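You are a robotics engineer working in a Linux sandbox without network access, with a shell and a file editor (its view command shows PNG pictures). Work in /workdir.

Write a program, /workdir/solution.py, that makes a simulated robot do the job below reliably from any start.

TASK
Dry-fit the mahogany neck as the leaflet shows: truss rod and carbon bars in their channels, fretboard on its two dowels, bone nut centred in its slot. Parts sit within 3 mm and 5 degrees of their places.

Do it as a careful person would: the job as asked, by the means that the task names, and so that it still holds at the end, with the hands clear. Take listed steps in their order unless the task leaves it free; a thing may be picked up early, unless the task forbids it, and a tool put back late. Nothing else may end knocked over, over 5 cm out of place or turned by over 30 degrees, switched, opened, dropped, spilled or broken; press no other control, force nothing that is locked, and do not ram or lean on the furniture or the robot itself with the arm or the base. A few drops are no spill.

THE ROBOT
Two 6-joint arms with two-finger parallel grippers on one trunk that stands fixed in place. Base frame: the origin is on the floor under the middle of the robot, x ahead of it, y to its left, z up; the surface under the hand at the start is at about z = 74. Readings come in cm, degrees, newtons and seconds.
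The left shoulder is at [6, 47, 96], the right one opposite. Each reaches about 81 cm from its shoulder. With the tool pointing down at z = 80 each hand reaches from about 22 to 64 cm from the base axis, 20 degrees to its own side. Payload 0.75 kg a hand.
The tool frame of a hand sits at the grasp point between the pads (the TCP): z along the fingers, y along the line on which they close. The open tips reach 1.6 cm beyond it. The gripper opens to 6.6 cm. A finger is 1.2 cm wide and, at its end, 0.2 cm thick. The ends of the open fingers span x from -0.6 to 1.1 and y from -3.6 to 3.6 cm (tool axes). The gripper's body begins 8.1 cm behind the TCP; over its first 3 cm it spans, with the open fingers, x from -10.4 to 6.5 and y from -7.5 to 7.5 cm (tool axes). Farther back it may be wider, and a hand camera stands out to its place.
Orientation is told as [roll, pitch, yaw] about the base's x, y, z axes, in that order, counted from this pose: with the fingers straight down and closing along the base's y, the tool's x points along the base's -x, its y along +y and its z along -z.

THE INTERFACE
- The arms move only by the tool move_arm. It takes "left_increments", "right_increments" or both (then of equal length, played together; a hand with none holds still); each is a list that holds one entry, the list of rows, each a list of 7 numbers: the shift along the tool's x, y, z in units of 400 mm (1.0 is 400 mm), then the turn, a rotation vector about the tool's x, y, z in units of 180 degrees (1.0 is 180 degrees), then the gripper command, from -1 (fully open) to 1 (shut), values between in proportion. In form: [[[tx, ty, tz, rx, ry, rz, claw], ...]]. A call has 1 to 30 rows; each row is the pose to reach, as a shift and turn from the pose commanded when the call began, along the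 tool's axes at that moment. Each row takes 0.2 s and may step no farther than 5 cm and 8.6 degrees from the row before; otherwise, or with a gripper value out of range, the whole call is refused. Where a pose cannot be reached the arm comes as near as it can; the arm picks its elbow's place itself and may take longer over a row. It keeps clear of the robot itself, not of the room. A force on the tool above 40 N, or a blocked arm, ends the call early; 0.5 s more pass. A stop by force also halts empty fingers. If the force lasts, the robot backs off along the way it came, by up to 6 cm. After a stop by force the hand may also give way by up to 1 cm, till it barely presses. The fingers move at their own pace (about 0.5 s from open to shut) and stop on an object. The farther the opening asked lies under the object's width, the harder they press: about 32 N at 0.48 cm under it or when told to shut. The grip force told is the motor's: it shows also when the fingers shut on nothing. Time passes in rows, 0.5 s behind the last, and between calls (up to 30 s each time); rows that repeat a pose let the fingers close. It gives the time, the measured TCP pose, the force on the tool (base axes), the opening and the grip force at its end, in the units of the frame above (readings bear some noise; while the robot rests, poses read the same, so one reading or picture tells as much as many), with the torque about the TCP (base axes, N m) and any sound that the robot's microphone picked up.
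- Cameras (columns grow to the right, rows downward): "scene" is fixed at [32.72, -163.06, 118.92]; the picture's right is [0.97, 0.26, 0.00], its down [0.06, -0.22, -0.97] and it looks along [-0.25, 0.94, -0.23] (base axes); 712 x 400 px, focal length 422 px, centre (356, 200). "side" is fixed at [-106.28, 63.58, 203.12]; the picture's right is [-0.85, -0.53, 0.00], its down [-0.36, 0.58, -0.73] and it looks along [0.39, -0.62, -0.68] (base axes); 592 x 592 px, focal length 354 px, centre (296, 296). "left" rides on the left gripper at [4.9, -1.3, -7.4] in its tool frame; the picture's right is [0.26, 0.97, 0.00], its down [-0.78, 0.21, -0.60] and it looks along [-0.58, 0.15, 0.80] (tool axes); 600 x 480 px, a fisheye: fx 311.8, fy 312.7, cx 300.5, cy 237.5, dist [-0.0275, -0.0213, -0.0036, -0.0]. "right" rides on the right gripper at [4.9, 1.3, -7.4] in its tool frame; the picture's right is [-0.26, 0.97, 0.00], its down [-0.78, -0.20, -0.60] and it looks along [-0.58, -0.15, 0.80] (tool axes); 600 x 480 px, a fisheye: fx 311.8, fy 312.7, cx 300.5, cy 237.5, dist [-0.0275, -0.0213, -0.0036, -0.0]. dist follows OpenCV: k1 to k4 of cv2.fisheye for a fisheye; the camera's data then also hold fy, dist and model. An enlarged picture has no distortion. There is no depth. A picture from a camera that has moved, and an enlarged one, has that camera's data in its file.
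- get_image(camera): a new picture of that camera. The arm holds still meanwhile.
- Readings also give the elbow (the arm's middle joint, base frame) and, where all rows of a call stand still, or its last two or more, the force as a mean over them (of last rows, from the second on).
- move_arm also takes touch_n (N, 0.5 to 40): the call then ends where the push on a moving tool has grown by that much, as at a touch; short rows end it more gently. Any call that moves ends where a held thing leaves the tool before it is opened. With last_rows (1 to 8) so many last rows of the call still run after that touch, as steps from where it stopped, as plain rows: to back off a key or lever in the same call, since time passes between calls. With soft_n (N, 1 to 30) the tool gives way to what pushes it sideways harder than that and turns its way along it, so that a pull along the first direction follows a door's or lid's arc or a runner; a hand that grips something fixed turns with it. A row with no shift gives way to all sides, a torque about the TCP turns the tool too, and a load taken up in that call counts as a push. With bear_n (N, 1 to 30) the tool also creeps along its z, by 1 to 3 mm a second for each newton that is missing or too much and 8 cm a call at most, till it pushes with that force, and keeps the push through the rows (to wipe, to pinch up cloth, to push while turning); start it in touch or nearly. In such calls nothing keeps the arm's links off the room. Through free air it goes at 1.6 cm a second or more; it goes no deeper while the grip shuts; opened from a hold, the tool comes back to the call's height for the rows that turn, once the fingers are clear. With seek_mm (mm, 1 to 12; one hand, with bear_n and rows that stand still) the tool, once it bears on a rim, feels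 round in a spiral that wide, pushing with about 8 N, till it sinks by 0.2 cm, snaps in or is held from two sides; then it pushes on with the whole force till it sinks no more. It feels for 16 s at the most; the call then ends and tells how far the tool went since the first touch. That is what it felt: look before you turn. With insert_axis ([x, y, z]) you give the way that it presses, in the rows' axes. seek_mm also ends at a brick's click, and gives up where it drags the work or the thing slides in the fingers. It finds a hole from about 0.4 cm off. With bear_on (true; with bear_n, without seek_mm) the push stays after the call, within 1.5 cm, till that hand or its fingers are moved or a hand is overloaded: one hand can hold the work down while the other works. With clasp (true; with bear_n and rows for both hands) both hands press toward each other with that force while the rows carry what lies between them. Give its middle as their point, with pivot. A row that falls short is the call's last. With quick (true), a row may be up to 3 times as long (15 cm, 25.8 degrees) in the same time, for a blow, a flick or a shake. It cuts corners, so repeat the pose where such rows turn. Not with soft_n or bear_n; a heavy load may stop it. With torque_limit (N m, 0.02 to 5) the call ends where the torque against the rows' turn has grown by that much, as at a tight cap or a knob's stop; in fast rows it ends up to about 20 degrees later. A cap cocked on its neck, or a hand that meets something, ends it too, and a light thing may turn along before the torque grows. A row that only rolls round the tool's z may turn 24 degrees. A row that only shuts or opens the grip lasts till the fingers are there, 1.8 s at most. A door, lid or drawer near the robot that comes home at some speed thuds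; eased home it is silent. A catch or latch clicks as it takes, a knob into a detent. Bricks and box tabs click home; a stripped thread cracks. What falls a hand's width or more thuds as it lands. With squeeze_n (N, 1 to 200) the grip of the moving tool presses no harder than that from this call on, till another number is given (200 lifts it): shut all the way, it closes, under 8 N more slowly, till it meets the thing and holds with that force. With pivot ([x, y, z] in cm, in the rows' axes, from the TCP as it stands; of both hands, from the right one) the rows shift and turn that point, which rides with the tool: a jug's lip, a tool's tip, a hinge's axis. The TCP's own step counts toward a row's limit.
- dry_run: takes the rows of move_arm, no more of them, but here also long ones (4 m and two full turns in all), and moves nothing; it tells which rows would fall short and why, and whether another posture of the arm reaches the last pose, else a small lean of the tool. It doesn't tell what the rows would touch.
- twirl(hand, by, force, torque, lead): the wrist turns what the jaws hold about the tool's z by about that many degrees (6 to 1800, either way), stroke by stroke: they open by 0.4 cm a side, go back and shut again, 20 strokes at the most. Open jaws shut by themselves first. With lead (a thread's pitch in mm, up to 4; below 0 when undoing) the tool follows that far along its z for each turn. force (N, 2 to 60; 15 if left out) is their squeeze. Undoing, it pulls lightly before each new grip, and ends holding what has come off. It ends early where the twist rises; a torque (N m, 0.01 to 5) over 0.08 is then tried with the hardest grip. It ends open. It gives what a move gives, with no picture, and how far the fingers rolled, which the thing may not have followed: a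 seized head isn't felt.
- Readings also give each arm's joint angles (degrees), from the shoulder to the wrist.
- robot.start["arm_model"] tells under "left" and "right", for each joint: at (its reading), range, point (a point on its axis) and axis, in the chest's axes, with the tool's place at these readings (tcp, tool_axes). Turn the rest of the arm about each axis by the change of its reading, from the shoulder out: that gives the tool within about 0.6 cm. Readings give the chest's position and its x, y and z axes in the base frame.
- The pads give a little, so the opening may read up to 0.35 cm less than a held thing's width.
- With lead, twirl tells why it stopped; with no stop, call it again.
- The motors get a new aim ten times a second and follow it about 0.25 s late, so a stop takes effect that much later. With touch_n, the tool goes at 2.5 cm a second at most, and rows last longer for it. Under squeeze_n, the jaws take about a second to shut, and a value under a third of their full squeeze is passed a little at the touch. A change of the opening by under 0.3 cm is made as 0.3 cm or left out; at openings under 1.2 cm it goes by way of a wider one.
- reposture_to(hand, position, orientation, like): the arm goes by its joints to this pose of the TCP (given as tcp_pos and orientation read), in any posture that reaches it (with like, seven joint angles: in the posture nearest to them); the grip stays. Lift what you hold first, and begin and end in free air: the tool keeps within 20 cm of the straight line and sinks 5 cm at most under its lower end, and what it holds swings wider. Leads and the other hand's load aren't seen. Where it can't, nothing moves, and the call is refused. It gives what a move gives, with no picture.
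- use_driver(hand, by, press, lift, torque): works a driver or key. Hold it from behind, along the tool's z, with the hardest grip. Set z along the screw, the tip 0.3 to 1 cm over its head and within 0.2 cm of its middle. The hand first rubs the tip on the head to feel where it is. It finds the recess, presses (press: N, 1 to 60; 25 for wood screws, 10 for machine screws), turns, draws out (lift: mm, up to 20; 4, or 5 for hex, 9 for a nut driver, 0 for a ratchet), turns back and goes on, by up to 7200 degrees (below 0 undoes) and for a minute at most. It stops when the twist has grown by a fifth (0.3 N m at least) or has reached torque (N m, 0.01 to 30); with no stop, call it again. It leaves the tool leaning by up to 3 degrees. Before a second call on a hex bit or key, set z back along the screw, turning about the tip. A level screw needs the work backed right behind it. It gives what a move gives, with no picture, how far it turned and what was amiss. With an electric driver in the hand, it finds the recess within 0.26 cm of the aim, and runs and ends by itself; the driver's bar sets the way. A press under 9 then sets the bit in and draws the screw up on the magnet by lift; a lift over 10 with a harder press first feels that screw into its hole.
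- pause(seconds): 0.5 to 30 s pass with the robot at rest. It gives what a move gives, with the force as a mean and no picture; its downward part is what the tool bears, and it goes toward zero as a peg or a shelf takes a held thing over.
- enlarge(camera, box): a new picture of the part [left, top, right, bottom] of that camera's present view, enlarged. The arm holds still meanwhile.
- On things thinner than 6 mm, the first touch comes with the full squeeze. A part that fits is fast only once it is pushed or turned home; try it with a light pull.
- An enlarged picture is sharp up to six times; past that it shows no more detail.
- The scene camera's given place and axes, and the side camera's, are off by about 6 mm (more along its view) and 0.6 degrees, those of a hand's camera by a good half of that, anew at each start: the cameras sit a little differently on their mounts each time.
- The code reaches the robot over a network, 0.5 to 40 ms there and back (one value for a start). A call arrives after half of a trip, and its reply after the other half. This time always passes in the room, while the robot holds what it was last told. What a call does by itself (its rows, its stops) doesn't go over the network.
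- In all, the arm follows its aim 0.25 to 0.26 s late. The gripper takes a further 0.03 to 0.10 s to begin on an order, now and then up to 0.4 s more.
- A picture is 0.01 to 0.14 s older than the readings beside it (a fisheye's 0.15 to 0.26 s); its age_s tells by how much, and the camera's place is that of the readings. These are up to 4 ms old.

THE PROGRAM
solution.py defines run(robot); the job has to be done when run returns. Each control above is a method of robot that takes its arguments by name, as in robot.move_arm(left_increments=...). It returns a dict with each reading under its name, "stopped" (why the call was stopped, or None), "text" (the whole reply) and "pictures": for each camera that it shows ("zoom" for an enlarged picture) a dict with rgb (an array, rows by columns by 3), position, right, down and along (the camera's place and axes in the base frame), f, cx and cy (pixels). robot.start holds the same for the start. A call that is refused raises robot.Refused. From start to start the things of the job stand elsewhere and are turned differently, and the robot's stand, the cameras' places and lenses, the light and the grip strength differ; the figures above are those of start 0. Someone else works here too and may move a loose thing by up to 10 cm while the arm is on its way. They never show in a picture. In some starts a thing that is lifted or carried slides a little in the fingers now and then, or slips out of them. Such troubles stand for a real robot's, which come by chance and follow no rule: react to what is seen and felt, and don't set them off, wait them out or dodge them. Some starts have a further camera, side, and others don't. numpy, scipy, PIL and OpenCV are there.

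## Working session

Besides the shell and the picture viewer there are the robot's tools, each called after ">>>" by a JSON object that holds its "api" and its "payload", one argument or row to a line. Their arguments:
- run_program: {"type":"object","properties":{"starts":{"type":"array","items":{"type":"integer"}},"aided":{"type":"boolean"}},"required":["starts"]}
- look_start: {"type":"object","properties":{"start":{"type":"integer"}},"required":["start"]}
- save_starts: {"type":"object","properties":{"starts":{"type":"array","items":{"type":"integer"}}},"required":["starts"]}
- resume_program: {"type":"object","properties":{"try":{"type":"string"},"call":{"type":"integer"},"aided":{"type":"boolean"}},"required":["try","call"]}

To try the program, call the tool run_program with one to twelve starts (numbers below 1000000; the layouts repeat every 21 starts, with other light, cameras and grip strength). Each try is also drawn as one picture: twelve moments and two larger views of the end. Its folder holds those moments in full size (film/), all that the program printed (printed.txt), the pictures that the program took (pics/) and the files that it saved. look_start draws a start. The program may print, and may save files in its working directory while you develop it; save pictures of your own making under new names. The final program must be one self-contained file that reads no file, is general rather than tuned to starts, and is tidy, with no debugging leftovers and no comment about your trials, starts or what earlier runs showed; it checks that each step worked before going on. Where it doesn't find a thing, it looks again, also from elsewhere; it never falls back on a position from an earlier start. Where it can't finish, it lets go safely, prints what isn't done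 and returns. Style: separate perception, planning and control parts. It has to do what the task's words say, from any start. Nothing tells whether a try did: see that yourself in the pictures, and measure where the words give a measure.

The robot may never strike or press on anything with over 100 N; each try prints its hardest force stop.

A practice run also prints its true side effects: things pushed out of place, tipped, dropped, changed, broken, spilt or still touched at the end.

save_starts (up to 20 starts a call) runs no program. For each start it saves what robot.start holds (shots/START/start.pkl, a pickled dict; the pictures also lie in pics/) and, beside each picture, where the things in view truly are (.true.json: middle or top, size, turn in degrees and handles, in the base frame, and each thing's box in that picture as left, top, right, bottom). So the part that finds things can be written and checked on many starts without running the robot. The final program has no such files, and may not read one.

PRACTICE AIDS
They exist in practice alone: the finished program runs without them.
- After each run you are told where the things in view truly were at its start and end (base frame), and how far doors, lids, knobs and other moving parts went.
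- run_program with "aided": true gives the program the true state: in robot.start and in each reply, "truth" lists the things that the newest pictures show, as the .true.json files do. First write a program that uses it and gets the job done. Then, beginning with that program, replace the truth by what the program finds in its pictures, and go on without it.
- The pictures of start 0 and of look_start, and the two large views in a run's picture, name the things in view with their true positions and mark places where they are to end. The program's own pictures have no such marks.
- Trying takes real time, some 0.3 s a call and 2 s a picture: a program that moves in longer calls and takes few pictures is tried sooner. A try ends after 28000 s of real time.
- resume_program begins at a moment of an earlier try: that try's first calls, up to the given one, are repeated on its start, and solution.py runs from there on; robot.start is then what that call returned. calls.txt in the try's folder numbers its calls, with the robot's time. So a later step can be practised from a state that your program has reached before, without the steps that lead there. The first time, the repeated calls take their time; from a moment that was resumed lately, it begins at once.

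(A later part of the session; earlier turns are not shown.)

```bash
cd /workdir && cat src/00_head.py src/10_geometry.py src/20_models.py
```

```text
"""Dry-fits a guitar neck: truss rod, two carbon bars, two dowels, fretboard and nut.

The parts of this file, in order: geometry, models, perception, calibration, planning, control, job.
Lengths are in cm and angles in radians. Poses are 4 x 4 matrices. Unless said otherwise they are in
the neck frame: origin on the bench under the middle of the neck, y from heel to head, z up.
"""
import itertools
from contextlib import suppress
from dataclasses import dataclass, replace, field
from functools import cached_property

import cv2
import numpy as np
from scipy.linalg import block_diag
from scipy.ndimage import gaussian_filter1d, map_coordinates, maximum_filter, maximum_filter1d, uniform_filter1d
from scipy.spatial import ConvexHull
from scipy.spatial.transform import Rotation
from scipy.stats import siegelslopes


class Trouble(Exception):
    """A step that did not work out."""


class OutOfReach(Trouble):
    """A step that no hand can take."""
# ======================================================================================================
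# Geometry
# ======================================================================================================
X, Y, Z = np.eye(3)
DEG = np.pi / 180
UPRIGHT, HALF_TURN, UPSIDE_DOWN = np.eye(3), np.diag([-1.0, -1, 1]), np.diag([-1.0, 1, -1])


def norm(vectors):
    return np.linalg.norm(vectors, axis=-1)


def unit(vectors):
    return vectors / np.maximum(norm(vectors), 1e-12)[..., None]


def dot(a, b):
    return np.sum(a * b, axis=-1)


def turn(angle, axis):
    """Rotation matrices for one angle or an array of them."""
    vectors = np.asarray(angle, float)[..., None] * axis
    return Rotation.from_rotvec(vectors.reshape(-1, 3)).as_matrix().reshape(*vectors.shape, 3)


def rotvec(rotations):
    return Rotation.from_matrix(rotations.reshape(-1, 3, 3)).as_rotvec().reshape(rotations.shape[:-1])


def pose(position=(0, 0, 0), rotation=np.eye(3)):
    position = np.asarray(position, float)
    result = np.zeros(np.broadcast_shapes(position.shape[:-1], rotation.shape[:-2]) + (4, 4))
    result[..., :3, :3], result[..., :3, 3], result[..., 3, 3] = rotation, position, 1
    return result


def frame(position, *axes):
    """A pose from three rounded axes."""
    return pose(position, Rotation.from_matrix(np.transpose(axes)).as_matrix())


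def origin(poses):
    return poses[..., :3, 3]


def inverse(poses):
    back = np.swapaxes(poses[..., :3, :3], -1, -2)
    return pose(-dot(back, origin(poses)[..., None, :]), back)


def carry(poses, points):
    """Maps points (n x 3) through one pose or through each of many."""
    return np.asarray(points, float) @ np.swapaxes(poses[..., :3, :3], -1, -2) + origin(poses)[..., None, :]


def point(poses, local):
    return carry(poses, [local])[..., 0, :]


def shifted(poses, shift):
    return pose(shift) @ poses


def twisted(poses, twist, pivot):
    """Shifts by twist[:3] and turns by the rotation vector twist[3:] about the pivot."""
    twist = np.asarray(twist, float)
    rotation = turn(1.0, twist[..., 3:])
    return pose(pivot - dot(rotation, np.asarray(pivot)[..., None, :]) + twist[..., :3], rotation) @ poses


def twist_between(start, end, pivot):
    motion = end @ inverse(start)
    moved = dot(motion[..., :3, :3], np.asarray(pivot)[..., None, :]) + origin(motion)
    return np.concatenate([moved - pivot, rotvec(motion[..., :3, :3])], axis=-1)


def between(start, end, step, angle, pivot=None):
    """Even steps from one pose (left out) to another, with the pivot on a straight line."""
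    pivot = origin(start) if pivot is None else pivot
    twist = twist_between(start, end, pivot)
    way = norm(twist[:3]) + norm(twist[3:]) * norm(origin(start) - pivot)
    count = int(np.ceil(max(way / step, norm(twist[3:]) / angle, 1)))
    return twisted(start, np.outer(np.arange(1, count + 1) / count, twist), pivot)


def levelled(place):
    """The part of a pose's rotation that is about the vertical."""
    return turn(np.arctan2(-place[0, 1], place[1, 1]), Z)


def point_slopes(levers):
    """How points at these levers from the pivot move with a small twist: three rows for each."""
    return np.vstack([np.hstack([np.eye(3), np.cross(lever, np.eye(3))]) for lever in levers])


def repivoted(covariance, shift):
    """The covariance of a twist, when its pivot is shifted."""
    change = np.vstack([point_slopes([shift]), np.eye(6)[3:]])
    return change @ covariance @ change.T


def spread(shift, angle):
    """The six standard deviations of a twist; either half may be one number or three."""
    return np.concatenate([np.broadcast_to(shift, 3), np.broadcast_to(angle, 3) * DEG])


class Solid:
    """A convex body."""

    def __init__(self, corners):
        self.corners = np.array(corners, float)
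        planes = ConvexHull(self.corners).equations
        self.planes = planes[np.unique(planes.round(4) + 0.0, axis=0, return_index=True)[1]]

    def at(self, place):
        moved = object.__new__(Solid)
        moved.corners, moved.planes = carry(place, self.corners), self.planes @ inverse(place)
        return moved

    def grown(self, margin):
        larger = object.__new__(Solid)
        larger.corners, larger.planes = self.corners, self.planes - (0, 0, 0, margin)
        return larger

    def heights(self, points):
        return points @ self.planes[:, :3].T + self.planes[:, 3]

    def distance(self, points):
        """A lower bound of each point's distance; negative inside."""
        return self.heights(points).max(axis=-1)

    def hides(self, eye, points, grow):
        """Tells for each point whether the sight line to it passes through the body."""
        near, far = self.heights(eye) - grow, self.heights(points) - grow
        cut = near / np.where(near == far, 1e-12, near - far)
        enters = np.where(near > 0, np.where(far < 0, cut, 1), 0).max(axis=-1)
        leaves = np.where((near <= 0) & (far > 0), cut, 1).min(axis=-1)
        return enters < leaves

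    def ridges(self):
        """Yields each edge's two ends and the normals of the two faces that meet there."""
        touches = abs(self.heights(self.corners)) < 1e-3
        for faces in itertools.combinations(range(len(self.planes)), 2):
            ends = self.corners[touches[:, faces].all(axis=1)]
            if len(ends) == 2:
                yield ends[0], ends[1], self.planes[faces, :3]

    def wires(self, step):
        """Points along the edges."""
        return np.vstack([np.linspace(a, b, int(norm(b - a) / step) + 2) for a, b, _ in self.ridges()])


def box(xs, ys, zs):
    return Solid(list(itertools.product(xs, ys, zs)))


def stick(width, ys, height, bevel):
    """A bar along y whose long edges are bevelled."""
    return Solid([(sx * (width / 2 - dx), y, sz * (height / 2 - dz)) for sx in (-1, 1) for sz in (-1, 1) for y in ys
                  for dx, dz in ((bevel, 0), (0, bevel))])


def slab(outline, zs):
    """A body that is symmetric in x, from its half widths along y."""
    return Solid([(side * x, y, z) for x, y in outline for side in (-1, 1) for z in zs])


def cylinder(radius, ends, axis, sides=12):
    rim = turn(np.arange(sides) * 2 * np.pi / sides, axis) @ (X * radius / np.cos(np.pi / sides) ** 0.5)
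    return Solid(np.vstack([rim + end * axis for end in ends]))


def underpinned(solid):
    """A body together with the space under it."""
    return Solid(np.vstack([solid.corners, solid.corners * (1, 1, 0)]))


def clearance(points, solids):
    """The least distance from the points to the solids, as far as it is under 3 cm."""
    points = points.reshape(-1, 3)
    low, high = points.min(axis=0) - 3, points.max(axis=0) + 3
    near = (s for s in solids if np.all(s.corners.max(axis=0) > low) and np.all(s.corners.min(axis=0) < high))
    return min((solid.distance(points).min() for solid in near), default=3.0)
# ======================================================================================================
# Models: the shapes of the neck, the parts and the gripper, and the edges that a camera can see on them
# ======================================================================================================
# A contrast holds weights on log red, green and blue; the weighted sum is higher on an edge's inner side.
LIGHT = np.array([0.55, 0.4, 0.05])
DARK = -LIGHT
SOOT = np.array([-1.0, 0.0, 0.8])
BLUE = np.array([-0.6, 0.0, 0.6])
PALE = np.array([-1.0, 0.0, 1.1])
ANY = np.zeros(3)
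BLACK, AZURE, WHITE, BROWN = range(4)
EDGE = np.dtype([("point", float, 3), ("tangent", float, 3), ("inward", float, 3), ("contrast", float, 3),
                 ("faces", float, (2, 3)), ("spacing", float)])


def edge_samples(points, tangent, inward, contrast, faces, spacing):
    samples = np.zeros(len(points), EDGE)
    for name, value in zip(EDGE.names, (points, tangent, inward, contrast, faces, spacing)):
        samples[name] = value
    return samples


def line(start, end, inward, contrast, faces=(Z, -Z)):
    """Samples of a straight edge, each with the spacing at which it is needed.

    The edge shows where just one of its two faces looks at the camera; by default it always does.
    """
    start, way = np.array(start, float), np.subtract(end, start)
    count = 2 ** int(np.ceil(np.log2(max(norm(way) / 0.2, 4 if norm(way) > 0.3 else 2))))
    index = np.arange(1, count)
    spacing = np.maximum(norm(way), 1.5) * (index & -index) / count
    return edge_samples(start + np.outer(index / count, way), unit(way), inward, contrast, faces, spacing)


def ring(centre, radius, contrast):
    index = np.arange(1, 17)
    out = turn(index * np.pi / 8, Z) @ X
    return edge_samples(centre + radius * out, np.cross(Z, out), -out, contrast, (Z, -Z), 0.3 * (index & -index))


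def rectangle(xs, ys, z, contrast):
    corners = np.array([(xs[i], ys[j], z) for i, j in ((0, 0), (1, 0), (1, 1), (0, 1))])
    return np.concatenate([line(a, b, unit(corners.mean(axis=0) - (a + b) / 2), contrast)
                           for a, b in zip(corners, np.roll(corners, -1, axis=0))])


def silhouette(solid, contrast):
    return np.concatenate([line(a, b, -unit(faces.sum(axis=0)), contrast, faces) for a, b, faces in solid.ridges()])


def creases(solid):
    """The edges between two faces that are both in sight."""
    return np.concatenate([line(a, b, unit(faces[0] - faces[1]), ANY, faces * [[1], [-1]]) for a, b, faces in solid.ridges()])


def mirrored(edges):
    """The edges together with their mirror image in x."""
    twin = edges.copy()
    for name in ("point", "tangent", "inward", "faces"):
        twin[name][..., 0] *= -1
    return np.concatenate([edges, twin])


def probes(colour, weight, xs, ys, zs=(0,)):
    """Points at which a colour speaks for a shape (weight above 0) or against it: x, y, z, colour, weight."""
    points = np.array(list(itertools.product(xs, ys, zs)), float)
    return np.column_stack([points, np.tile((colour, weight / len(points)), (len(points), 1))])


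def streak(colour, start, end, flank, z=0):
    """Probes for a coloured line along y with none of that colour beside it or beyond its ends."""
    along, beyond = np.linspace(start + 0.2, end - 0.2, int(np.clip((end - start) * 4, 6, 90))), (0.6, 0.9, 1.2)
    return np.vstack([probes(colour, 1, [0], along, [z]), probes(colour, -0.8, (-flank, flank), along, [z]),
                      probes(colour, -0.4, [0], [*np.subtract(start, beyond), *np.add(end, beyond)], [z])])


@dataclass(eq=False)
class Shape:
    """A rigid thing, with its stances: each way in which it can lie, and the probes for it as it lies so.

    Its outline may look too wide or too narrow by its fuzz, and is sampled a gap of pixels apart.
    If it has a tint, that contrast is high just inside its ends.
    """
    solids: list
    edges: np.ndarray
    stances: list = ()
    axis: np.ndarray = field(default_factory=lambda: Y)
    fuzz: float = 0.04
    gap: float = 9.0
    tint: np.ndarray = None

    @property
    def corners(self):
        return np.vstack([solid.corners for solid in self.solids])

    @property
    def size(self):
        return np.ptp(self.corners, axis=0)

    @cached_property
    def wires(self):
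        return np.vstack([solid.wires(min(0.7, self.size.max() / 8)) for solid in self.solids])

    def solids_at(self, place):
        return [solid.at(place) for solid in self.solids]


NECK_TOP, HEAD_TOP, JIG_TOP, CLAMP_TOP = 3.1, 2.34, 0.89, 2.03
HEEL, NUT_SLOT = -32.05, (14.96, 15.59)
NECK_OUTLINE = ((2.9, HEEL), (2.15, 16.35))
HEAD_OUTLINE = ((2.2, 16.35), (2.34, 17.14), (3.715, 19.88), (3.15, 30.3), (1.5, 32.05))
ROD_CHANNEL_END, POCKET_END = 11.02, -28.76
BAR_CHANNEL_X, BAR_CHANNEL_Y = 1.15, (-26.65, 9.52)
DOWEL_HOLES = ((1.25, -29.21), (1.25, 13.15))
TUNER_HOLES = tuple(itertools.product((-2.01, 2.01), (21.375, 25.2, 29.03)))
CLAMPS = (((2.835, 4.275), (-27.08, -23.06)), ((2.28, 3.735), (7.92, 11.93)), ((-4.275, -2.835), (-27.08, -23.06)),
          ((-3.735, -2.28), (7.92, 11.93)), ((-2.19, 2.19), (-33.41, HEEL)), ((-1.5, 1.5), (32.07, 33.8)))
BENCH_X, BENCH_Y = (-23.5, 40.0), (-39.0, 36.0)


def neck_shape():
    jig = box((-5, 5), (-34.04, 34.04), (0, JIG_TOP))
    solids = [jig, slab(NECK_OUTLINE, (JIG_TOP, NECK_TOP)), slab(HEAD_OUTLINE[1:], (JIG_TOP, HEAD_TOP))]
    solids += [box(xs, ys, (JIG_TOP, CLAMP_TOP)) for xs, ys in CLAMPS]
    rim = NECK_TOP - 0.02
    half = [line((*NECK_OUTLINE[0], rim), (*NECK_OUTLINE[1], rim), -X, LIGHT),
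            line((0.525, HEEL, rim), (0.525, POCKET_END, rim), X, LIGHT),
            line((0.335, POCKET_END, rim), (0.335, ROD_CHANNEL_END, rim), X, LIGHT),
            line((0.525, HEEL, rim), (2.9, HEEL, rim), Y, ANY),
            rectangle((BAR_CHANNEL_X - 0.295, BAR_CHANNEL_X + 0.295), BAR_CHANNEL_Y, rim, DARK)]
    half += [line((*a, HEAD_TOP), (*b, HEAD_TOP), -X, LIGHT) for a, b in zip(HEAD_OUTLINE[1:3], HEAD_OUTLINE[2:4])]
    edges = [mirrored(np.concatenate(half)), silhouette(jig, DARK),
             line((-0.335, ROD_CHANNEL_END, rim), (0.335, ROD_CHANNEL_END, rim), Y, LIGHT)]
    edges += [line((-2, y, rim), (2, y, rim), side * Y, LIGHT) for y, side in zip((*NUT_SLOT, 16.35), (-1, 1, -1))]
    edges += [rectangle(xs, ys, CLAMP_TOP - 0.02, LIGHT) for xs, ys in CLAMPS]
    edges += [ring((*hole, rim), 0.32, DARK) for hole in DOWEL_HOLES]
    edges += [ring((*hole, HEAD_TOP), 0.49, DARK) for hole in TUNER_HOLES]
    return Shape(solids, np.concatenate(edges), fuzz=0.001)


def plain_shape(solid, contrast, marks):
    return Shape([solid], silhouette(solid, contrast), [(UPRIGHT, marks)])


def rod_shape():
    """Only the blue sleeve has edges to go by: the metal ends mirror what is around them."""
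    sleeve = (-16.75, 20.0)
    body, brass = stick(0.6, sleeve, 0.9, 0.1), cylinder(0.45, (-21.4, -18.4), Y)
    ends = [stick(0.6, ys, 0.9, 0.1) for ys in ((-18.4, sleeve[0]), (sleeve[1], 21.4))]
    edges = silhouette(body, BLUE)
    edges = [edges[abs(edges["tangent"] @ Y) > 0.9]]
    for y, inward in zip(sleeve, (Y, -Y)):
        edges.append(line((-0.27, y, 0.45), (0.27, y, 0.45), inward, BLUE, (Z, 0 * Z)))
        edges.append(mirrored(line((0.3, y, -0.4), (0.3, y, 0.4), inward, BLUE, (X, 0 * X))))
    marks = np.vstack([streak(AZURE, *sleeve, 0.9), probes(BROWN, 0.2, [0], np.linspace(-21, -18.8, 8))])
    return Shape([body, *ends, brass], np.concatenate(edges), [(UPRIGHT, marks)], tint=BLUE)


BOARD_LENGTH, SCALE_LENGTH, DOTS_X = 47.0, 63.6, 1.22
BOARD_Y = NUT_SLOT[0] - BOARD_LENGTH / 2


def board_half_width(y):
    return np.interp(y, (-BOARD_LENGTH / 2, BOARD_LENGTH / 2), (2.9, 2.15))


def board_shape():
    body = slab([(board_half_width(y), y) for y in (-BOARD_LENGTH / 2, BOARD_LENGTH / 2)], (-0.3, 0.3))
    frets = BOARD_LENGTH / 2 - SCALE_LENGTH * (1 - 2 ** (-np.arange(23) / 12))
    fields = (frets[:-1] + frets[1:]) / 2
    dots = fields[[2, 4, 6, 8, 11, 14, 16, 18]]
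    edges = [silhouette(body, ANY), ring((0.22, fields[11], 0.3), 0.29, DARK)]
    edges += [ring((x, y - BOARD_Y, 0.3), 0.35, DARK) for x, y in DOWEL_HOLES]
    edges += [ring((DOTS_X, y, 0.3), 0.29, DARK) for y in dots]
    for y, side in itertools.product(frets[1:], (-1, 1)):
        edges.append(line((-2, y + side * 0.045, 0.3), (2, y + side * 0.045, 0.3), -side * Y, DARK))
    marks = [probes(BLACK, 1.3, [DOTS_X], dots, [0.3]), probes(BLACK, -1.3, [DOTS_X], [*(dots - 1), *(dots + 1)], [0.3])]
    return Shape([body], np.concatenate(edges), [(UPRIGHT, np.vstack(marks))])


def rest_shape(half_width, spans, top):
    """Two cross bars on a low spine."""
    bars = [box((-half_width, half_width), ys, (0, top)) for ys in (spans, np.negative(spans))]
    across, middle = np.linspace(-half_width + 0.4, half_width - 0.4, 20), np.mean(spans)
    along = np.linspace(2 - middle, middle - 2, 12)
    marks = [probes(BROWN, 1, across, (-middle, middle), [1.2]),
             probes(BROWN, -1, across, np.outer((-1, 1), (middle - 2, middle + 2)).ravel(), [1.2]),
             probes(BROWN, 0.6, (-0.8, 0.8), along, [0.6]), probes(BROWN, -0.6, (-1.6, 1.6), along, [0.6])]
    solids = [*bars, box((-1.1, 1.1), (-middle, middle), (0, 0.65))]
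    return Shape(solids, np.concatenate([silhouette(solid, -BLUE) for solid in solids]), [(UPRIGHT, np.vstack(marks))])


def block_shape():
    inner, outer = np.linspace(-4, 4, 9), (-5.3, 5.3)
    marks = [probes(BROWN, 1, inner, inner, [0.6]), probes(BROWN, -0.5, inner, outer, [0.6]),
             probes(BROWN, -0.5, outer, inner, [0.6])]
    return plain_shape(box((-4.5, 4.5), (-4.5, 4.5), (-1, 1)), -BLUE, np.vstack(marks))


def dowel_shape():
    heights = (-0.6, -0.2, 0.2, 0.6)
    marks = [probes(BLACK, 1, [0], [0], heights), probes(BLACK, -0.6, (-0.8, 0.8), [0], heights),
             probes(BLACK, -0.6, [0], (-0.8, 0.8), heights), probes(BLACK, -0.3, [0], [0], (1.6, 2.0))]
    body = Solid(np.vstack([cylinder(0.3, (-0.825, 0.825), Z).corners, cylinder(0.225, (-0.9, 0.9), Z).corners]))
    stances = [(UPRIGHT, np.vstack(marks)), (turn(np.pi / 2, X), streak(BLACK, -0.9, 0.9, 0.9))]
    return Shape([body], silhouette(body, SOOT), stances, Z, gap=4.5)


def nut_shape():
    body = box((-0.25, 0.25), (-2.15, 2.15), (-0.6, 0.6))
    stances = [(attitude, streak(WHITE, -2.15, 2.15, 1.2, top)) for attitude, top in ((UPRIGHT, 0.5), (turn(np.pi / 2, Y), 0.2))]
    return Shape([body], np.concatenate([silhouette(body, PALE), creases(body)]), stances, gap=6)


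NECK, ROD, BOARD, DOWEL, BLOCK = neck_shape(), rod_shape(), board_shape(), dowel_shape(), block_shape()
BAR = plain_shape(stick(0.5, (-18, 18), 0.6, 0.04), SOOT, streak(BLACK, -18, 18, 0.8))
NUT = nut_shape()
BARE_NECK = Shape(NECK.solids, NECK.edges[(NECK.edges["point"][:, 2] > CLAMP_TOP) | (abs(NECK.edges["tangent"] @ Y) > 0.7)],
                  fuzz=NECK.fuzz)
NECK_SURROUND = Shape(NECK.solids, NECK.edges[(NECK.edges["point"][:, 2] < CLAMP_TOP) | (NECK.edges["point"][:, 1] > 17)],
                      fuzz=NECK.fuzz)
BOARD_SPAN = 14.0
ROD_REST, BOARD_REST = rest_shape(5.6, (12, 14), 1.6), rest_shape(3.45, (BOARD_SPAN - 0.8, BOARD_SPAN + 0.8), 1.4)

BENCH = box((-100, 100), (-100, 100), (-5, 0))
HARDWARE_TRAY = [box((-20, 16), (-70, BENCH_Y[0]), (0, 2)), box((-20, 16), (-70, -40.5), (0, 4.5))]


def leaflet_solid(ends):
    """The standing leaflet, from the two ends of its foot."""
    along = unit(ends[1] - ends[0])
    back = np.cross(along, Z)
    return Solid([end + side * 1.5 * along + depth * back + z * Z for end, side in zip(ends, (-1, 1))
                  for depth, z in ((-0.3, 0), (10.5, 27.5), (15, 27.5), (22, 0))])


# The robot's own deck, in the base frame.
DECK = box((-30, 16.5), (-62, 62), (75, 84.5))

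# The gripper, in its tool frame. The fingers are given shut, the one on the side of +y.
TIP_X, TIP_Z, FULL_OPENING = (-0.16, 0.85), 1.6, 6.6
TIP = np.array([np.mean(TIP_X), 0, TIP_Z])
FINGER = (Solid([(x, y, z) for xs, ys, z in ((TIP_X, (0, 0.16), TIP_Z), ((-1.55, 1.7), (0.33, 2.0), -2.6))
                 for x in xs for y in ys]),
          Solid([(x, y, z) for xs, ys, z in (((-1.55, 1.7), (0.33, 2.0), -2.6), ((-2.3, 2.9), (0.5, 2.7), -4.6),
                                             ((-3.2, 2.6), (0.8, 2.9), -8.1)) for x in xs for y in ys]))
PALM = (box((-3.2, 2.6), (-7.5, 7.5), (-11, -8.1)), box((-3.8, 3.8), (-3.8, 3.8), (-21, -11)),
        box((-10.4, -3), (-2.6, 2.6), (-14.5, -9.5)))
LENS_HOUSING = box((2.6, 6.5), (-2.8, 2.8), (-10.5, -7.0))
OTHER_SIDE = pose(rotation=np.diag([1.0, -1, 1]))


def finger_places(opening):
    return pose((0, opening / 2, 0)), OTHER_SIDE @ pose((0, opening / 2, 0))


def finger_solids(opening):
    return [solid.at(place) for place in finger_places(opening) for solid in FINGER]


def fingertip_edges(opening):
    """The outline that the hand's own camera sees of both fingertips."""
    edges = []
    for side in (-1, 1):
        back, front = (np.array([x, side * opening / 2, TIP_Z]) for x in TIP_X)
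        outer = front + (0, side * 0.162, 0)
        edges += [line(back, front, side * Y, DARK), line(front, outer, -X, DARK),
                  line(outer, outer + (0.22, side * 0.553, -1.2), -side * Y - X, DARK),
                  line(back, back + (-0.495, side * 0.125, -1.5), side * Y, DARK)]
    return np.concatenate(edges)
```

```bash
cd /workdir && cat src/25_parts.py src/30_perception.py
```

```text
# ======================================================================================================
# The parts: where each belongs, how it can lie, and how it can be gripped
# ======================================================================================================
POINTING_DOWN = np.array([[0, 1, 0], [1, 0, 0], [0, 0, -1.0]])
GRASP = np.dtype([("tool", float, (4, 4)), ("width", float), ("cost", float)])


def signed(*values):
    return (0, *values, *np.negative(values))


def pinches(shape, headings, depth, pitches, offsets=(0,), rolls=(0,), corner=1.0, cost=0.0, lever=1.0, tipping=False):
    """Grasps from above, in the part's frame.

    The pads close along x turned by the heading. A point of the tips' edge, from their middle (corner 0)
    to their lower corner (1), lies so deep under the part's top and so far along y from its centre.
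    If the part tips between rolled pads, they are centred on it as it then stands.
    """
    table = np.array(list(itertools.product(headings, pitches, rolls, offsets)), float)
    heading, pitch, roll = table[:, :3].T * DEG
    rotation = turn(heading, Z) @ POINTING_DOWN @ turn(roll, X) @ turn(pitch, Y)
    centres, solid = table[:, 3:] * Y, shape.solids[0]
    slopes = rotation[..., 1] * (1, 1, 0) @ solid.planes[:, :3].T
    width = 2 * (-solid.heights(centres) / np.maximum(slopes, 1e-6)).min(axis=1)
    edge = TIP - np.outer(np.clip(rotation[:, 2, 0] * 4, -1, 1), X) * corner * np.ptp(TIP_X) / 2
    height = shape.size[2] / 2 - depth - width / 2 * abs(np.sin(roll)) * (not tipping)
    centres = centres - tipping * (shape.size[2] - depth) * rotation[:, 2:, 1] * rotation[..., 1] * (1, 1, 0)
    grasps = np.zeros(len(table), GRASP)
    grasps["tool"] = pose(centres + np.outer(height, Z) - dot(rotation, edge[:, None]), rotation)
    grasps["width"] = width
    grasps["cost"] = cost + pitch ** 2 + (roll / 0.14) ** 2 + (table[:, 3] / lever) ** 2
    return grasps[grasps["width"] < FULL_OPENING - 0.35]


def lying_pinches(shape, headings, depth):
    """Grasps from above for a small part that has fallen over."""
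    fallen = pose(rotation=shape.stances[1][0])
    grasps = pinches(Shape(shape.solids_at(fallen), shape.edges), headings, depth, signed(15, 30, 42, 52), rolls=signed(4))
    grasps["tool"] = inverse(fallen) @ grasps["tool"]
    return grasps


@dataclass(eq=False)
class Kind:
    """A kind of part.

    It sinks by `seat` into its goal, and gets in if its marks are within their slack. It is offered leaning by
    `lean` degrees and short of its stop by `backoff`; the stop lies `onward`, or else at the end that goes in first.
    If its groove is open at one end, it can lie in there as far from the stop as its `play`.
    If it has flat sides, the pads turn it flush with them, and it may go in rolled by one of its `cants`.
    It is rocked `across` its groove, or in circles if it has none. It is pushed with up to `firmness` newtons, and
    counts as seated within its tolerance. If a transfer costs more than its ease, it is better moved to another
    place first; its rough grasps are good only for that.
    """
    name: str
    shape: Shape
    goals: list
    seat: float
    marks: list
    slack: list
    grasps: np.ndarray
    symmetries: np.ndarray
    yaws: np.ndarray
    tilts: np.ndarray
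    lean: float = 0.0
    backoff: float = 0.0
    play: float = 0.0
    onward: np.ndarray = None
    cants: tuple = (0,)
    across: tuple = (1, 0, 0)
    firmness: float = 16.0
    tolerance: tuple = (0.3, 0.3)
    ease: float = 4.0
    rough_grasps: tuple = ()

    @property
    def long(self):
        return bool(self.shape.size.max() > 10)

    @property
    def doubt(self):
        """How far off a guess of its pose may be."""
        return spread(0.3, 1.0 if self.long else 5.0)

    @property
    def looseness(self):
        """How far off a guess of its pose in the fingers may be, in the tool's axes."""
        return spread((0.3, 0.08, 0.3), (2, 4, 2)) if self.long else spread((0.15, 0.04, 0.15), (1, 10, 1))

    @property
    def slips(self):
        """Twists in the tool frame by which it may have slid between the pads, the smallest first."""
        steps = (signed(0.7, 1.4), signed(1.5, 3, 5, 8)) if self.long else (signed(0.5), signed(12, 25, 40))
        twists = [np.array([along, 0, 0, 0, pitch * DEG, yaw * DEG])
                  for along, pitch, yaw in itertools.product(*steps, signed(2, 4) if self is BOARD_KIND else (0,))]
        return sorted(twists, key=lambda twist: abs(twist[0]) + abs(twist[3:]).sum() * self.shape.size.max() / 2)[1:]


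def part_kinds():
    """The parts in the leaflet's order."""
    pitches, alone, slight = signed(10, 20, 30, 38, 45, 50), pose()[None], np.arange(-4, 4.1, 0.5)
    rod = Kind("truss rod", ROD, [pose((0, ROD_CHANNEL_END - 21.4, NECK_TOP - 0.45))], 0.9,
               [(0, -18.4, -0.45), (0, 21.4, -0.45)], [(0.025, 0.08, 0.08), (0.1, 0.1, 0.25)],
               pinches(ROD, (0, 180), 0.48, pitches, signed(1, 2, 3), signed(4, 8), lever=2.5, tipping=True),
               alone, np.arange(360), slight, lean=2.5, backoff=0.4, play=4.0, onward=Y, cants=signed(4, 8),
               tolerance=(0.25, 0.25))
    bar = Kind("carbon bar", BAR, [pose((x, np.mean(BAR_CHANNEL_Y), NECK_TOP - 0.3)) for x in (BAR_CHANNEL_X, -BAR_CHANNEL_X)],
               0.6, [(0, -18, -0.3), (0, 18, -0.3)], [(0.025, 0.08, 0.08), (0.1, 0.1, 0.25)],
               pinches(BAR, (0, 180), 0.32, pitches, signed(2, 4, 6, 8, 10), signed(4, 8), lever=8, tipping=True),
               alone, np.arange(-90, 90), slight, lean=2.5, backoff=0.3, cants=signed(4, 8))
    rolled = pose(rotation=np.concatenate([turn(np.arange(0, 360, 10) * DEG, Z) @ end for end in (UPRIGHT, UPSIDE_DOWN)]))
    dowel = Kind("dowel", DOWEL, [pose((*hole, NECK_TOP - 0.3)) for hole in DOWEL_HOLES], 1.2,
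                 [(0, 0, -0.9), (0, 0, 0.9)], [(0.03, 0.03, 0.12), (0.07, 0.07, 0.12)],
                 np.concatenate([pinches(DOWEL, [0], 0.6, signed(10, 20, 30, 38, 45, 50, 55), corner=0.5),
                                 pinches(DOWEL, [0], 0.35, (-50, -45, -40, 40, 45, 50), corner=-0.4, cost=1.5)]),
                 rolled, np.arange(0, 180, 20), np.zeros(1), across=(0, 0, 0), firmness=32,
                 rough_grasps=[lying_pinches(DOWEL, [0], 0.46)])
    board = Kind("fretboard", BOARD, [pose((0, BOARD_Y, NECK_TOP + 0.3))], 0.6,
                 [*((x, y - BOARD_Y, -0.3) for x, y in DOWEL_HOLES), (-2.5, 0, -0.3)],
                 [(0.03, 0.03, 0.08), (0.08, 0.08, 0.25), (0.2, 0.2, 0.15)],
                 pinches(BOARD, (0, 180), 0.5, pitches, signed(1, 2, 3), signed(3, 5), lever=2.5),
                 alone, np.arange(360), slight, lean=1.3, across=(0, 0, 0), ease=2.5,
                 rough_grasps=[pinches(BOARD, (0, 180), min(1.3, 1.7 - 6 * np.sin(roll * DEG)), signed(10, 20, 30),
                                       signed(4, 7, 10, 17) if roll < 9 else signed(3, 6, 9), (roll, -roll), lever=12)
                               for roll in (1, 4, 6, 8, 10, 11.5, 13)])
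    turned = pose(rotation=np.array([UPRIGHT, HALF_TURN, UPSIDE_DOWN, HALF_TURN @ UPSIDE_DOWN]))
    nut = Kind("nut", NUT, [pose((0, np.mean(NUT_SLOT), NECK_TOP + 0.3), turn(np.pi / 2, Z))], 0.3,
               [(0, -2.15, -0.6), (0, 2.15, -0.6), (0, 0, 0.6)], [(0.08, 0.035, 0.08)] * 2 + [(0.15, 0.06, 0.1)],
               np.concatenate([pinches(NUT, [0], 0.28, (*pitches, 54, -54), signed(0.8, 1.5), signed(4, 8, 12), lever=2, tipping=True),
                               pinches(NUT, [0], 0.28, (-54, -50, 50, 54), (-1.5, 1.5), (-16.5, 16.5), lever=2, tipping=True),
                               pinches(NUT, [90], 0.35, pitches, corner=0.6, cost=1.5),
                               pinches(NUT, [90], 0.4, (-50, -45, -40, 40, 45, 50), corner=-0.62, cost=4)]),
               turned, np.arange(0, 180, 5), np.arange(-40, 41, 5), backoff=0.2, onward=-Y, cants=signed(4, 8, 12, 16.5),
               across=(0, 1, 0), firmness=4, tolerance=(0.2, 0.3), rough_grasps=[lying_pinches(NUT, (0, 90), 0.38)])
    return rod, bar, dowel, board, nut


KINDS = ROD_KIND, BAR_KIND, DOWEL_KIND, BOARD_KIND, NUT_KIND = part_kinds()
BOARD_BY_ITS_HEEL = replace(BOARD_KIND, rough_grasps=(), grasps=pinches(
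    BOARD, (0, 180), 0.5, signed(10, 20, 30, 38), (-21.6, -22.2, -22.7, -23.1), signed(6, 8, 10, 11.5, 13), lever=8))


@dataclass(eq=False)
class Part:
    """One part, with its pose as far as known, its earlier one while it is looked for, and its goal once it is seated.

    While it is held: its pose in the tool frame, its width between the pads, and where it was taken from.
    It is stubborn if pressing did not bring it home. It is to be gripped higher than usual by its lift.
    """
    kind: Kind
    place: np.ndarray = None
    goal: np.ndarray = None
    hold: np.ndarray = None
    width: float = None
    home: np.ndarray = None
    earlier: np.ndarray = None
    stubborn: bool = False
    lift: float = 0.0

    @property
    def shape(self):
        return self.kind.shape

    @property
    def fallen(self):
        return not self.kind.long and abs(self.place[2, 2]) < 0.5

    @property
    def overhang(self):
        """How far its far end may droop while it is held off its middle."""
        return 0.15 * max(0.0, abs(point(inverse(self.hold), TIP) @ self.shape.axis) - 3) * (self.kind is BOARD_KIND)

    def nearest(self, goal):
        """Of the poses that are equivalent to a goal, the one that is most like its own."""
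        goals = goal @ self.kind.symmetries
        return goals[norm(twist_between(self.place, goals, origin(goal))[:, 3:]).argmin()]

    def engages(self, goal):
        """Tells whether it is partly in its seat, where it may be pressed and slid home."""
        offsets = carry(self.place, self.kind.marks) - carry(goal, self.kind.marks)
        return offsets[:, 2].min() < self.kind.seat - 0.12 and np.all(abs(offsets[:, :2]) < (0.45, 0.45 + self.kind.play))


def toppled(goal):
    """Poses in which a dowel may lie beside its hole."""
    return [pose(origin(goal) + 0.6 * (Z + heading @ X), heading @ turn(np.pi / 2, Y)) for heading in turn(np.arange(0, 360, 30) * DEG, Z)]


def rolled_board(place, roll):
    """A pose of the fretboard, rolled by some degrees about its row of dots."""
    return twisted(place, np.r_[0 * Z, roll * DEG * place[:3, 1]], point(place, (DOTS_X, 0, 0.3)))


def nut_is_askew(offsets):
    """Tells from its marks' offsets whether the nut leans away from the fretboard, or stands on the far rim of its slot."""
    foot = offsets[:2].mean(axis=0)
    return offsets[2, 1] - foot[1] > 0.13 or offsets[:2, 1].max() > (0.15 if foot[2] > 0.18 else 0.3)
# ======================================================================================================
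# Perception: fits the models' edges to pictures, and searches pictures for the neck and the parts
# ======================================================================================================
class View:
    """One picture, with its lens, its camera's place and the bodies that hide something in it.

    Its doubt is the covariance of that place, for twists about the frame's origin. The fingers are in the camera's frame.
    """

    def __init__(self, picture):
        self.picture = picture
        self.height, self.width = picture["rgb"].shape[:2]
        self.focal = picture["f"]
        self.reported = frame(picture["position"], picture["right"], picture["down"], picture["along"])
        self.place = self.reported
        self.doubt = np.zeros((6, 6))
        self.q = None
        self.fingers = []
        self.screens = []

    @property
    def eye(self):
        return origin(self.place)

    def pixels(self, points):
        local = (points - self.eye) @ self.place[:3, :3]
        lens = self.picture
        if lens.get("model") == "fisheye":
            radius = np.maximum(norm(local[..., :2]), 1e-9)
            angle = np.arctan2(radius, local[..., 2])
            bent = angle * np.polyval([*lens["dist"][::-1], 1], np.minimum(angle, 1.2) ** 2)
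            flat = local[..., :2] * (bent / radius)[..., None] * (lens["f"], lens["fy"])
        else:
            flat = local[..., :2] / np.maximum(local[..., 2:], 1e-3) * lens["f"]
        return flat + (lens["cx"] - 0.5, lens["cy"] - 0.5)

    def shows(self, points, margin=4, beyond=0.0):
        """Tells which points lie in the picture and behind no body, with no finger up to so far beyond them."""
        pixels, sight = self.pixels(points), unit(points - self.eye)
        seen = np.all((pixels > margin) & (pixels < (self.width - margin, self.height - margin)), axis=-1)
        seen &= sight @ self.place[:3, 2] > 0.55
        for finger in self.fingers:
            seen[seen] = ~finger.at(self.place).hides(self.eye, (points + beyond * sight)[seen], 0.04)
        for solid in self.screens:
            seen[seen] = ~solid.hides(self.eye, points[seen], -0.05)
        return seen

    def colours(self, pixels, blur=0.6):
        image = cv2.GaussianBlur(self.picture["rgb"].astype(np.float32), (0, 0), blur)
        grid = pixels.reshape(len(pixels), -1, 2).astype(np.float32)
        colours = cv2.remap(image, grid, None, cv2.INTER_LINEAR, borderMode=cv2.BORDER_REPLICATE)
        return colours.reshape(*pixels.shape[:-1], 3)


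def log_colour(colours):
    return np.log(colours + 15)


def placed(edges, place):
    moved = edges.copy()
    moved["point"] = carry(place, edges["point"])
    for name in ("tangent", "inward", "faces"):
        moved[name] = edges[name] @ place[:3, :3].T
    return moved


def visible_edges(view, shape, place):
    """The samples of a shape that a view should show."""
    eye = point(inverse(place), view.eye)
    edges = shape.edges[shape.edges["spacing"] * view.focal >= shape.gap * norm(shape.edges["point"] - eye)]
    sight = unit(edges["point"] - eye)
    facing = dot(edges["faces"], sight[:, None]) < 0
    edges = edges[(facing[:, 0] != facing[:, 1]) & (abs(dot(sight, edges["tangent"])) < 0.97)]
    edges = edges[view.shows(carry(place, edges["point"]), beyond=4)]
    for solid in shape.solids:
        edges = edges[~solid.hides(eye, edges["point"], -0.04)]
    return edges


@dataclass
class Matches:
    """Model points, each with the plane through the camera and the picture edge found for it."""
    points: np.ndarray
    eyes: np.ndarray
    normals: np.ndarray
    pixel: np.ndarray
    found: np.ndarray
    crosswise: np.ndarray

    def misses(self, place):
        return dot(carry(place, self.points) - self.eyes, self.normals)

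    def slopes(self, place, pivot):
        return np.hstack([self.normals, np.cross(carry(place, self.points) - pivot, self.normals)])


def match_edges(view, shape, place, reach):
    """Looks for the picture's edge within reach (cm) to either side of each visible sample."""
    local = visible_edges(view, shape, place)
    if len(local) == 0:
        return Matches(*np.zeros((3, 0, 3)), np.zeros(0), *np.zeros((2, 0), bool))
< truncated lines 299-334 >
...float = 0.0
    count: int = 0
    cross_support: float = 0.0
    cross_count: int = 0

    @property
    def quality(self):
        """The share of edges that fit, lowered where the few edges across the shape's length do not."""
        return min(self.support, (self.cross_support * self.cross_count + 4) / (self.cross_count + 4) + 0.25)

    @property
    def merit(self):
        """Ranks fits to the same pictures: edges that fit count for it, the others against it."""
        return (self.support - 0.3) * self.count + 4 * (self.cross_support - 0.15) * self.cross_count


def fit_shape(views, shape, guess, doubt, reaches, pivot=None):
    """Moves a shape from its guessed pose onto the pictures' edges, searching ever nearer.

    The doubt is the guess's six standard deviations or its covariance. Each view may have its own small
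    errors: a twist, and an outline too wide or too narrow.
    """
    if not views:
        return Fit(guess, np.zeros((6, 6)))
    pivot = origin(guess) if pivot is None else pivot
    least = np.diag(spread(shape.fuzz * (0.3 + abs(guess[0, 3]) / 10), 0.001) ** 2)
    prior = block_diag(np.diag(doubt ** -2.0) if doubt.ndim == 1 else np.linalg.inv(doubt),
                       *(block_diag(np.linalg.inv(repivoted(view.doubt, pivot) + least), shape.fuzz ** -2) for view in views))
    place, errors = guess, np.zeros((len(views), 7))
    for reach in reaches:
        groups = [match_edges(view, shape, twisted(place, error[:6], pivot), reach) for view, error in zip(views, errors)]
        matches = Matches(*(np.concatenate(column) for column in zip(*(vars(group).values() for group in groups))))
        if len(matches.points) == 0:
            return Fit(guess, np.zeros((6, 6)))
        by_error = block_diag(*(np.column_stack([group.slopes(place, pivot), -np.ones(len(group.points))]) for group in groups))
        noise, cross = np.hypot(0.4 * matches.pixel, 0.012), matches.crosswise
        share = np.minimum(0.5, 40 / np.where(cross, cross.sum(), (~cross).sum()))
        for shrink in (0.6, 0.4, 0.25, 0.2):
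            misses = matches.misses(place) + by_error @ errors.ravel()
            weights = matches.found * share / (np.maximum(noise, reach * shrink) ** 2 + misses ** 2)
            slopes = np.hstack([matches.slopes(place, pivot), by_error])
            information = slopes.T @ (weights[:, None] * slopes) + prior
            pull = slopes.T @ (weights * misses) + prior @ np.r_[twist_between(guess, place, pivot), errors.ravel()]
            step = -np.linalg.solve(information, pull)
            place, errors = twisted(place, step[:6], pivot), errors + step[6:].reshape(-1, 7)
    close = matches.found & (abs(matches.misses(place) + by_error @ errors.ravel()) < 3 * noise)
    return Fit(place, np.linalg.inv(np.linalg.inv(information)[:6, :6]) - prior[:6, :6], close.mean(), len(close),
               close[cross].sum() / max(cross.sum(), 1), cross.sum())


def narrowing(reach):
    """Search widths that shrink from the given one."""
    return [*np.geomspace(reach, 0.06, int(np.log(reach / 0.06) / 0.5) + 2), 0.06]


def plane_grid(xs, ys, z, cell):
    x, y = np.meshgrid(np.arange(*xs, cell), np.arange(*ys, cell), indexing="ij")
    return np.stack([x, y, np.full_like(x, z)], axis=-1)


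def search_neck(view, guess, shift, yaws, pitches, cell):
    """Correlates the neck's edges with a picture laid flat; returns the neck's pose as that view has it."""
    eye, camera = point(inverse(guess), view.eye), view.place
    view.place = inverse(guess) @ camera
    edges = NECK.edges[NECK.edges["spacing"] >= cell]
    facing = dot(edges["faces"], (edges["point"] - eye)[:, None]) < 0
    edges = edges[(facing[:, 0] != facing[:, 1]) & ~NECK.solids[1].hides(eye, edges["point"], -0.04)]
    flat = eye + (edges["point"] - eye) * ((NECK_TOP - eye[2]) / (edges["point"][:, 2:] - eye[2]))
    low, high = flat.min(axis=0)[:2] - cell, flat.max(axis=0)[:2] + cell
    template = np.zeros((*np.ceil((high - low) / cell).astype(int), 2), np.float32)
    np.add.at(template, tuple(np.round((flat[:, :2] - low) / cell).astype(int).T),
              unit(edges["inward"][:, :2]) * (1, 3) * np.sign(edges["contrast"][:, :1]))
    grid = plane_grid((low[0] - shift, high[0] + shift), (low[1] - shift, high[1] + shift), NECK_TOP, cell)
    clear = finger_free(view).astype(np.float32)
    start, best = view.place, (-np.inf, None)
    for yaw, pitch in itertools.product(yaws, pitches):
        view.place = twisted(start, (0, 0, 0, pitch * DEG, 0, yaw * DEG), eye)
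        pixels = view.pixels(grid).astype(np.float32)
        light = cv2.GaussianBlur(log_colour(view.colours(pixels)) @ np.float32(LIGHT), (0, 0), 1.2)
        slope = np.stack(np.gradient(light), axis=-1)
        slope *= (cv2.remap(clear, pixels, None, cv2.INTER_NEAREST) / (norm(slope) + 0.03))[..., None]
        _, score, _, corner = cv2.minMaxLoc(cv2.matchTemplate(slope, template, cv2.TM_CCORR))
        if score > best[0]:
            best = score, shifted(view.place, (shift - corner[1] * cell, shift - corner[0] * cell, 0))
    view.place = camera
    return camera @ inverse(best[1])


def finger_free(view):
    """A mask of the picture that is 0 on the hand's own fingers and at the dark rim of the lens."""
    dark = (cv2.GaussianBlur(view.picture["rgb"], (0, 0), 1.5).max(axis=2) < 80).astype(np.uint8)
    disc = cv2.getStructuringElement(cv2.MORPH_ELLIPSE, (19, 19))
    large = cv2.dilate(cv2.morphologyEx(dark, cv2.MORPH_OPEN, disc), disc) & dark
    return 1 - cv2.dilate(large, np.ones((9, 9), np.uint8))


def ramp(values, low, high):
    return np.clip((values - low) / (high - low), 0, 1)


def on_bench(points, margin):
    return (points[..., 0] > BENCH_X[0] + margin) & (points[..., 1] < BENCH_Y[1] - margin)


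def colour_classes(view):
    """How black, azure, white and brown each pixel is, judged against the bench's wood; None if that is not seen.

    Black is what is much darker than its near surroundings, which holds in shade and in glare alike.
    """
    bench = plane_grid((BENCH_X[0] + 1, 16), (BENCH_Y[0] + 1, BENCH_Y[1] - 1), 0, 0.7).reshape(-1, 3)
    bench = bench[view.shows(bench)]
    if len(bench) < 60:
        return None
    wood = np.median(log_colour(view.colours(view.pixels(bench)[None]))[0], axis=0)
    colour = log_colour(cv2.GaussianBlur(view.picture["rgb"].astype(np.float32), (0, 0), 0.7)) - np.float32(wood)
    light, cool = colour[..., 0], colour[..., 2] - colour[..., 0]
    dip = cv2.morphologyEx(light, cv2.MORPH_BLACKHAT, np.ones((int(0.03 * view.focal) * 2 + 1,) * 2))
    neutral = ramp(cool, 0.95, 0.75)
    return np.stack([ramp(dip, 0.3, 0.65) * ramp(cool, -0.1, 0.08) * neutral, ramp(cool, 0.7, 1.0),
                     ramp(cool, 0.1, 0.24) * ramp(light, -0.6, -0.4) * neutral, ramp(cool, -0.06, -0.18)], axis=-1)


class Chart:
    """The space just above the bench in cells, each with the share of views that see a colour there."""
    CELL, LEVEL = 0.2, 0.4
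    LOW, HIGH = np.array([-25, -40, 0.2]), np.array([27, 38, 5.1])

    def __init__(self, views, sticks=()):
        """The sticks, given by their two ends, are left out of every picture."""
        coarse = plane_grid(*np.transpose([self.LOW[:2] + 0.5, self.HIGH[:2]]), 0, 1.0)
        self.levels = np.arange(self.LOW[2], self.HIGH[2], self.LEVEL)
        size = (5 * coarse.shape[1], 5 * coarse.shape[0])
        sums = np.zeros((len(self.levels), *size[::-1], 4), np.float32)
        self.cover = np.zeros(sums.shape[:-1], np.float32)
        for view in views:
            classes, clear = colour_classes(view), finger_free(view).astype(np.float32)
            for spot in (spot for ends in sticks for spot in np.linspace(*ends, 90)):
                if unit(spot - view.eye) @ view.place[:3, 2] > 0.5:
                    radius = 0.62 * view.focal / ((spot - view.eye) @ view.place[:3, 2]) + 1.5
                    cv2.circle(clear, view.pixels(spot).round().astype(int).tolist(), int(radius), 0, -1)
            for level, z in enumerate(self.levels if classes is not None else ()):
                points = coarse + z * Z
                weight = ramp(norm(points - view.eye) ** 2 / view.focal / (view.eye[2] - z), 0.26, 0.12)
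                weight *= on_bench(view.eye + (points - view.eye) * view.eye[2] / (view.eye[2] - z), 0.4)
                weight[weight > 0] *= view.shows(points[weight > 0])
                pixels = cv2.resize(view.pixels(points).astype(np.float32), size)
                weight = cv2.resize(weight.astype(np.float32), size) * cv2.remap(clear, pixels, None, cv2.INTER_NEAREST)
                sums[level] += cv2.remap(classes.astype(np.float32), pixels, None, cv2.INTER_LINEAR) * weight[..., None]
                self.cover[level] += weight
        self.shares = sums / (self.cover[..., None] + 0.6)

    def scores(self, stance, places):
        """How well the colours bear out a shape in one of its stances, at each of many poses."""
        attitude, marks = stance
        cells = (carry(places, marks[:, :3] @ attitude) - self.LOW) / (self.CELL, self.CELL, self.LEVEL) - (0.5, 0.5, 0)
        index = [cells[..., 2].clip(0), cells[..., 0], cells[..., 1], np.broadcast_to(marks[:, 3], cells.shape[:-1])]
        return map_coordinates(self.shares, index, order=1) @ marks[:, 4]

    def score(self, shape, place):
        """The best score at a pose, or just above it for a shape that is sunk into the neck."""
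        return max(self.scores(stance, shifted(place, np.outer((0, 0.5), Z))).max() for stance in shape.stances)

    def peaks(self, flat, marks, yaws, count):
        """The best (x, y, yaw) for probes on a flattened chart."""
        best, best_yaw = np.full(flat.shape[:2], -1.0), np.zeros(flat.shape[:2])
        for yaw in yaws:
            cells = np.round((marks[:, :3] @ turn(yaw, Z).T)[:, :2] / self.CELL).astype(int)
            half, score = abs(cells).max(axis=0), 0
            for colour in np.unique(marks[:, 3]):
                kernel, chosen = np.zeros(2 * half + 1, np.float32), marks[:, 3] == colour
                np.add.at(kernel, tuple((cells[chosen] + half).T), marks[chosen, 4])
                score = score + cv2.filter2D(flat[..., int(colour)], -1, kernel, borderType=cv2.BORDER_CONSTANT)
            best_yaw[score > best] = yaw
            best = np.maximum(best, score)
        cells = np.argwhere(best == maximum_filter(best, 7))
        cells = cells[np.argsort(-best[tuple(cells.T)])[:count]]
        return [(*(self.LOW[:2] + (cell + 0.5) * self.CELL), best_yaw[tuple(cell)]) for cell in cells]

    def search(self, shape, yaws, tilts, count, solids):
        """Likely poses of a shape among the solids, as (score, pose), the best first."""
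        found = []
        for attitude, marks in shape.stances:
            heights = marks[marks[:, 4] > 0, 2] - (shape.corners @ attitude.T)[:, 2].min()
            layers = uniform_filter1d(self.shares, 1 + round(np.ptp(heights) / self.LEVEL), axis=0)
            flats = layers.max(axis=0), layers[abs(self.levels - heights.mean() - 0.1).argmin()]
            for x, y, yaw in (peak for flat in flats for peak in self.peaks(flat, marks, yaws * DEG, count)):
                turned = turn(yaw, Z) @ turn(np.array(tilts) * DEG, X) @ attitude
                lowest = carry(pose(rotation=turned), shape.corners)[..., 2].min(axis=-1)
                lifts = np.arange(0, NECK_TOP + 0.7, 0.1)[:, None] - lowest
                places = pose((x, y, 0) + lifts[..., None] * Z, turned).reshape(-1, 4, 4)
                scores = self.scores((attitude, marks), places)
                possible = (i for i in np.argsort(-scores)[:30] if can_lie(shape, places[i], solids))
                found += [(scores[i], places[i]) for i in itertools.islice(possible, 1)]
        found.sort(key=lambda entry: -entry[0])
        corners = [carry(place, shape.corners) for _, place in found]
        return [entry for i, entry in enumerate(found) if all(norm(corners[i] - better).max() > 0.35 for better in corners[:i])]

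    def erase(self, solid):
        """Forgets the colours under and around a solid."""
        cells = plane_grid(*np.transpose([self.LOW[:2] + self.CELL / 2, self.HIGH[:2]]), self.LOW[2], self.CELL)
        self.shares[:, solid.distance(cells) < 1] = 0

    def leaflet(self):
        """The leaflet as an obstacle, from the large white patch behind the neck; None if there is none."""
        white = (self.shares[0, ..., WHITE] > 0.45).astype(np.uint8)
        white[:int((8 - self.LOW[0]) / self.CELL)] = 0
        count, labels, boxes, _ = cv2.connectedComponentsWithStats(cv2.morphologyEx(white, cv2.MORPH_OPEN, np.ones((7, 7))))
        if count < 2 or boxes[1:, cv2.CC_STAT_WIDTH].max() * self.CELL < 15:
            return None
        patch = labels == 1 + boxes[1:, cv2.CC_STAT_WIDTH].argmax()
        columns = np.flatnonzero(patch.any(axis=0))
        xs, ys = (self.LOW[:2] + np.column_stack([patch.argmax(axis=0)[columns], columns]) * self.CELL).T
        slope, offset = siegelslopes(xs, ys)
        return leaflet_solid(np.array([(offset + slope * y, y, 0) for y in ys[[0, -1]]]))


def can_lie(shape, place, solids):
    """Tells whether a shape sticks in no solid. A small one has to touch one, while a long one may lie on unknown props."""
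    gap = clearance(carry(place, shape.wires), [BENCH, *solids])
    return gap > -0.35 and (gap < 0.3 or shape.size.max() > 10) and clearance(origin(place), solids) > 0


def black_share(views, points):
    """The share of the points that are not seen to be coloured: on average over the sharp views, and in all of them at once."""
    seen, coloured = [], []
    for view in views:
        colour = log_colour(view.colours(view.pixels(points)[None]))[0]
        seen.append(view.shows(points, beyond=4) & (norm(points - view.eye) < 0.06 * view.focal))
        coloured.append(seen[-1] & (abs(colour[:, 2] - colour[:, 0]) > 0.33))
    return 1 - np.sum(coloured) / np.sum(seen) if np.any(seen) else 0.0, 1 - np.any(coloured, axis=0).mean()


def lies_flush(views, goal, within):
    """Tells whether a carbon bar fills its channel with neither end higher than so much.

    Its edges are no guide there, since they cannot be told from the many other edges along the neck.
    """
    top = BAR.size[2] / 2
    for ys in (np.arange(-17, -8.0, 0.5), np.arange(17, 8.0, -0.5)):
        face, above = (carry(goal, list(itertools.product(xs, ys, [z]))) for xs, z in (([0], top), ((-0.18, 0.18), top + within)))
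        if black_share(views, face)[0] < 0.6 or black_share(views, above)[1] > 0.7:
            return False
    return True


def near_views(views, shape, place, count=12):
    """The views that show a shape most sharply."""
    points = carry(place, shape.wires[::max(1, len(shape.wires) // 40)])
    worth = [view.shows(points).mean() * view.focal / norm(view.eye - origin(place)) for view in views]
    return [views[i] for i in np.argsort(worth)[::-1][:count] if worth[i] > 0]
```

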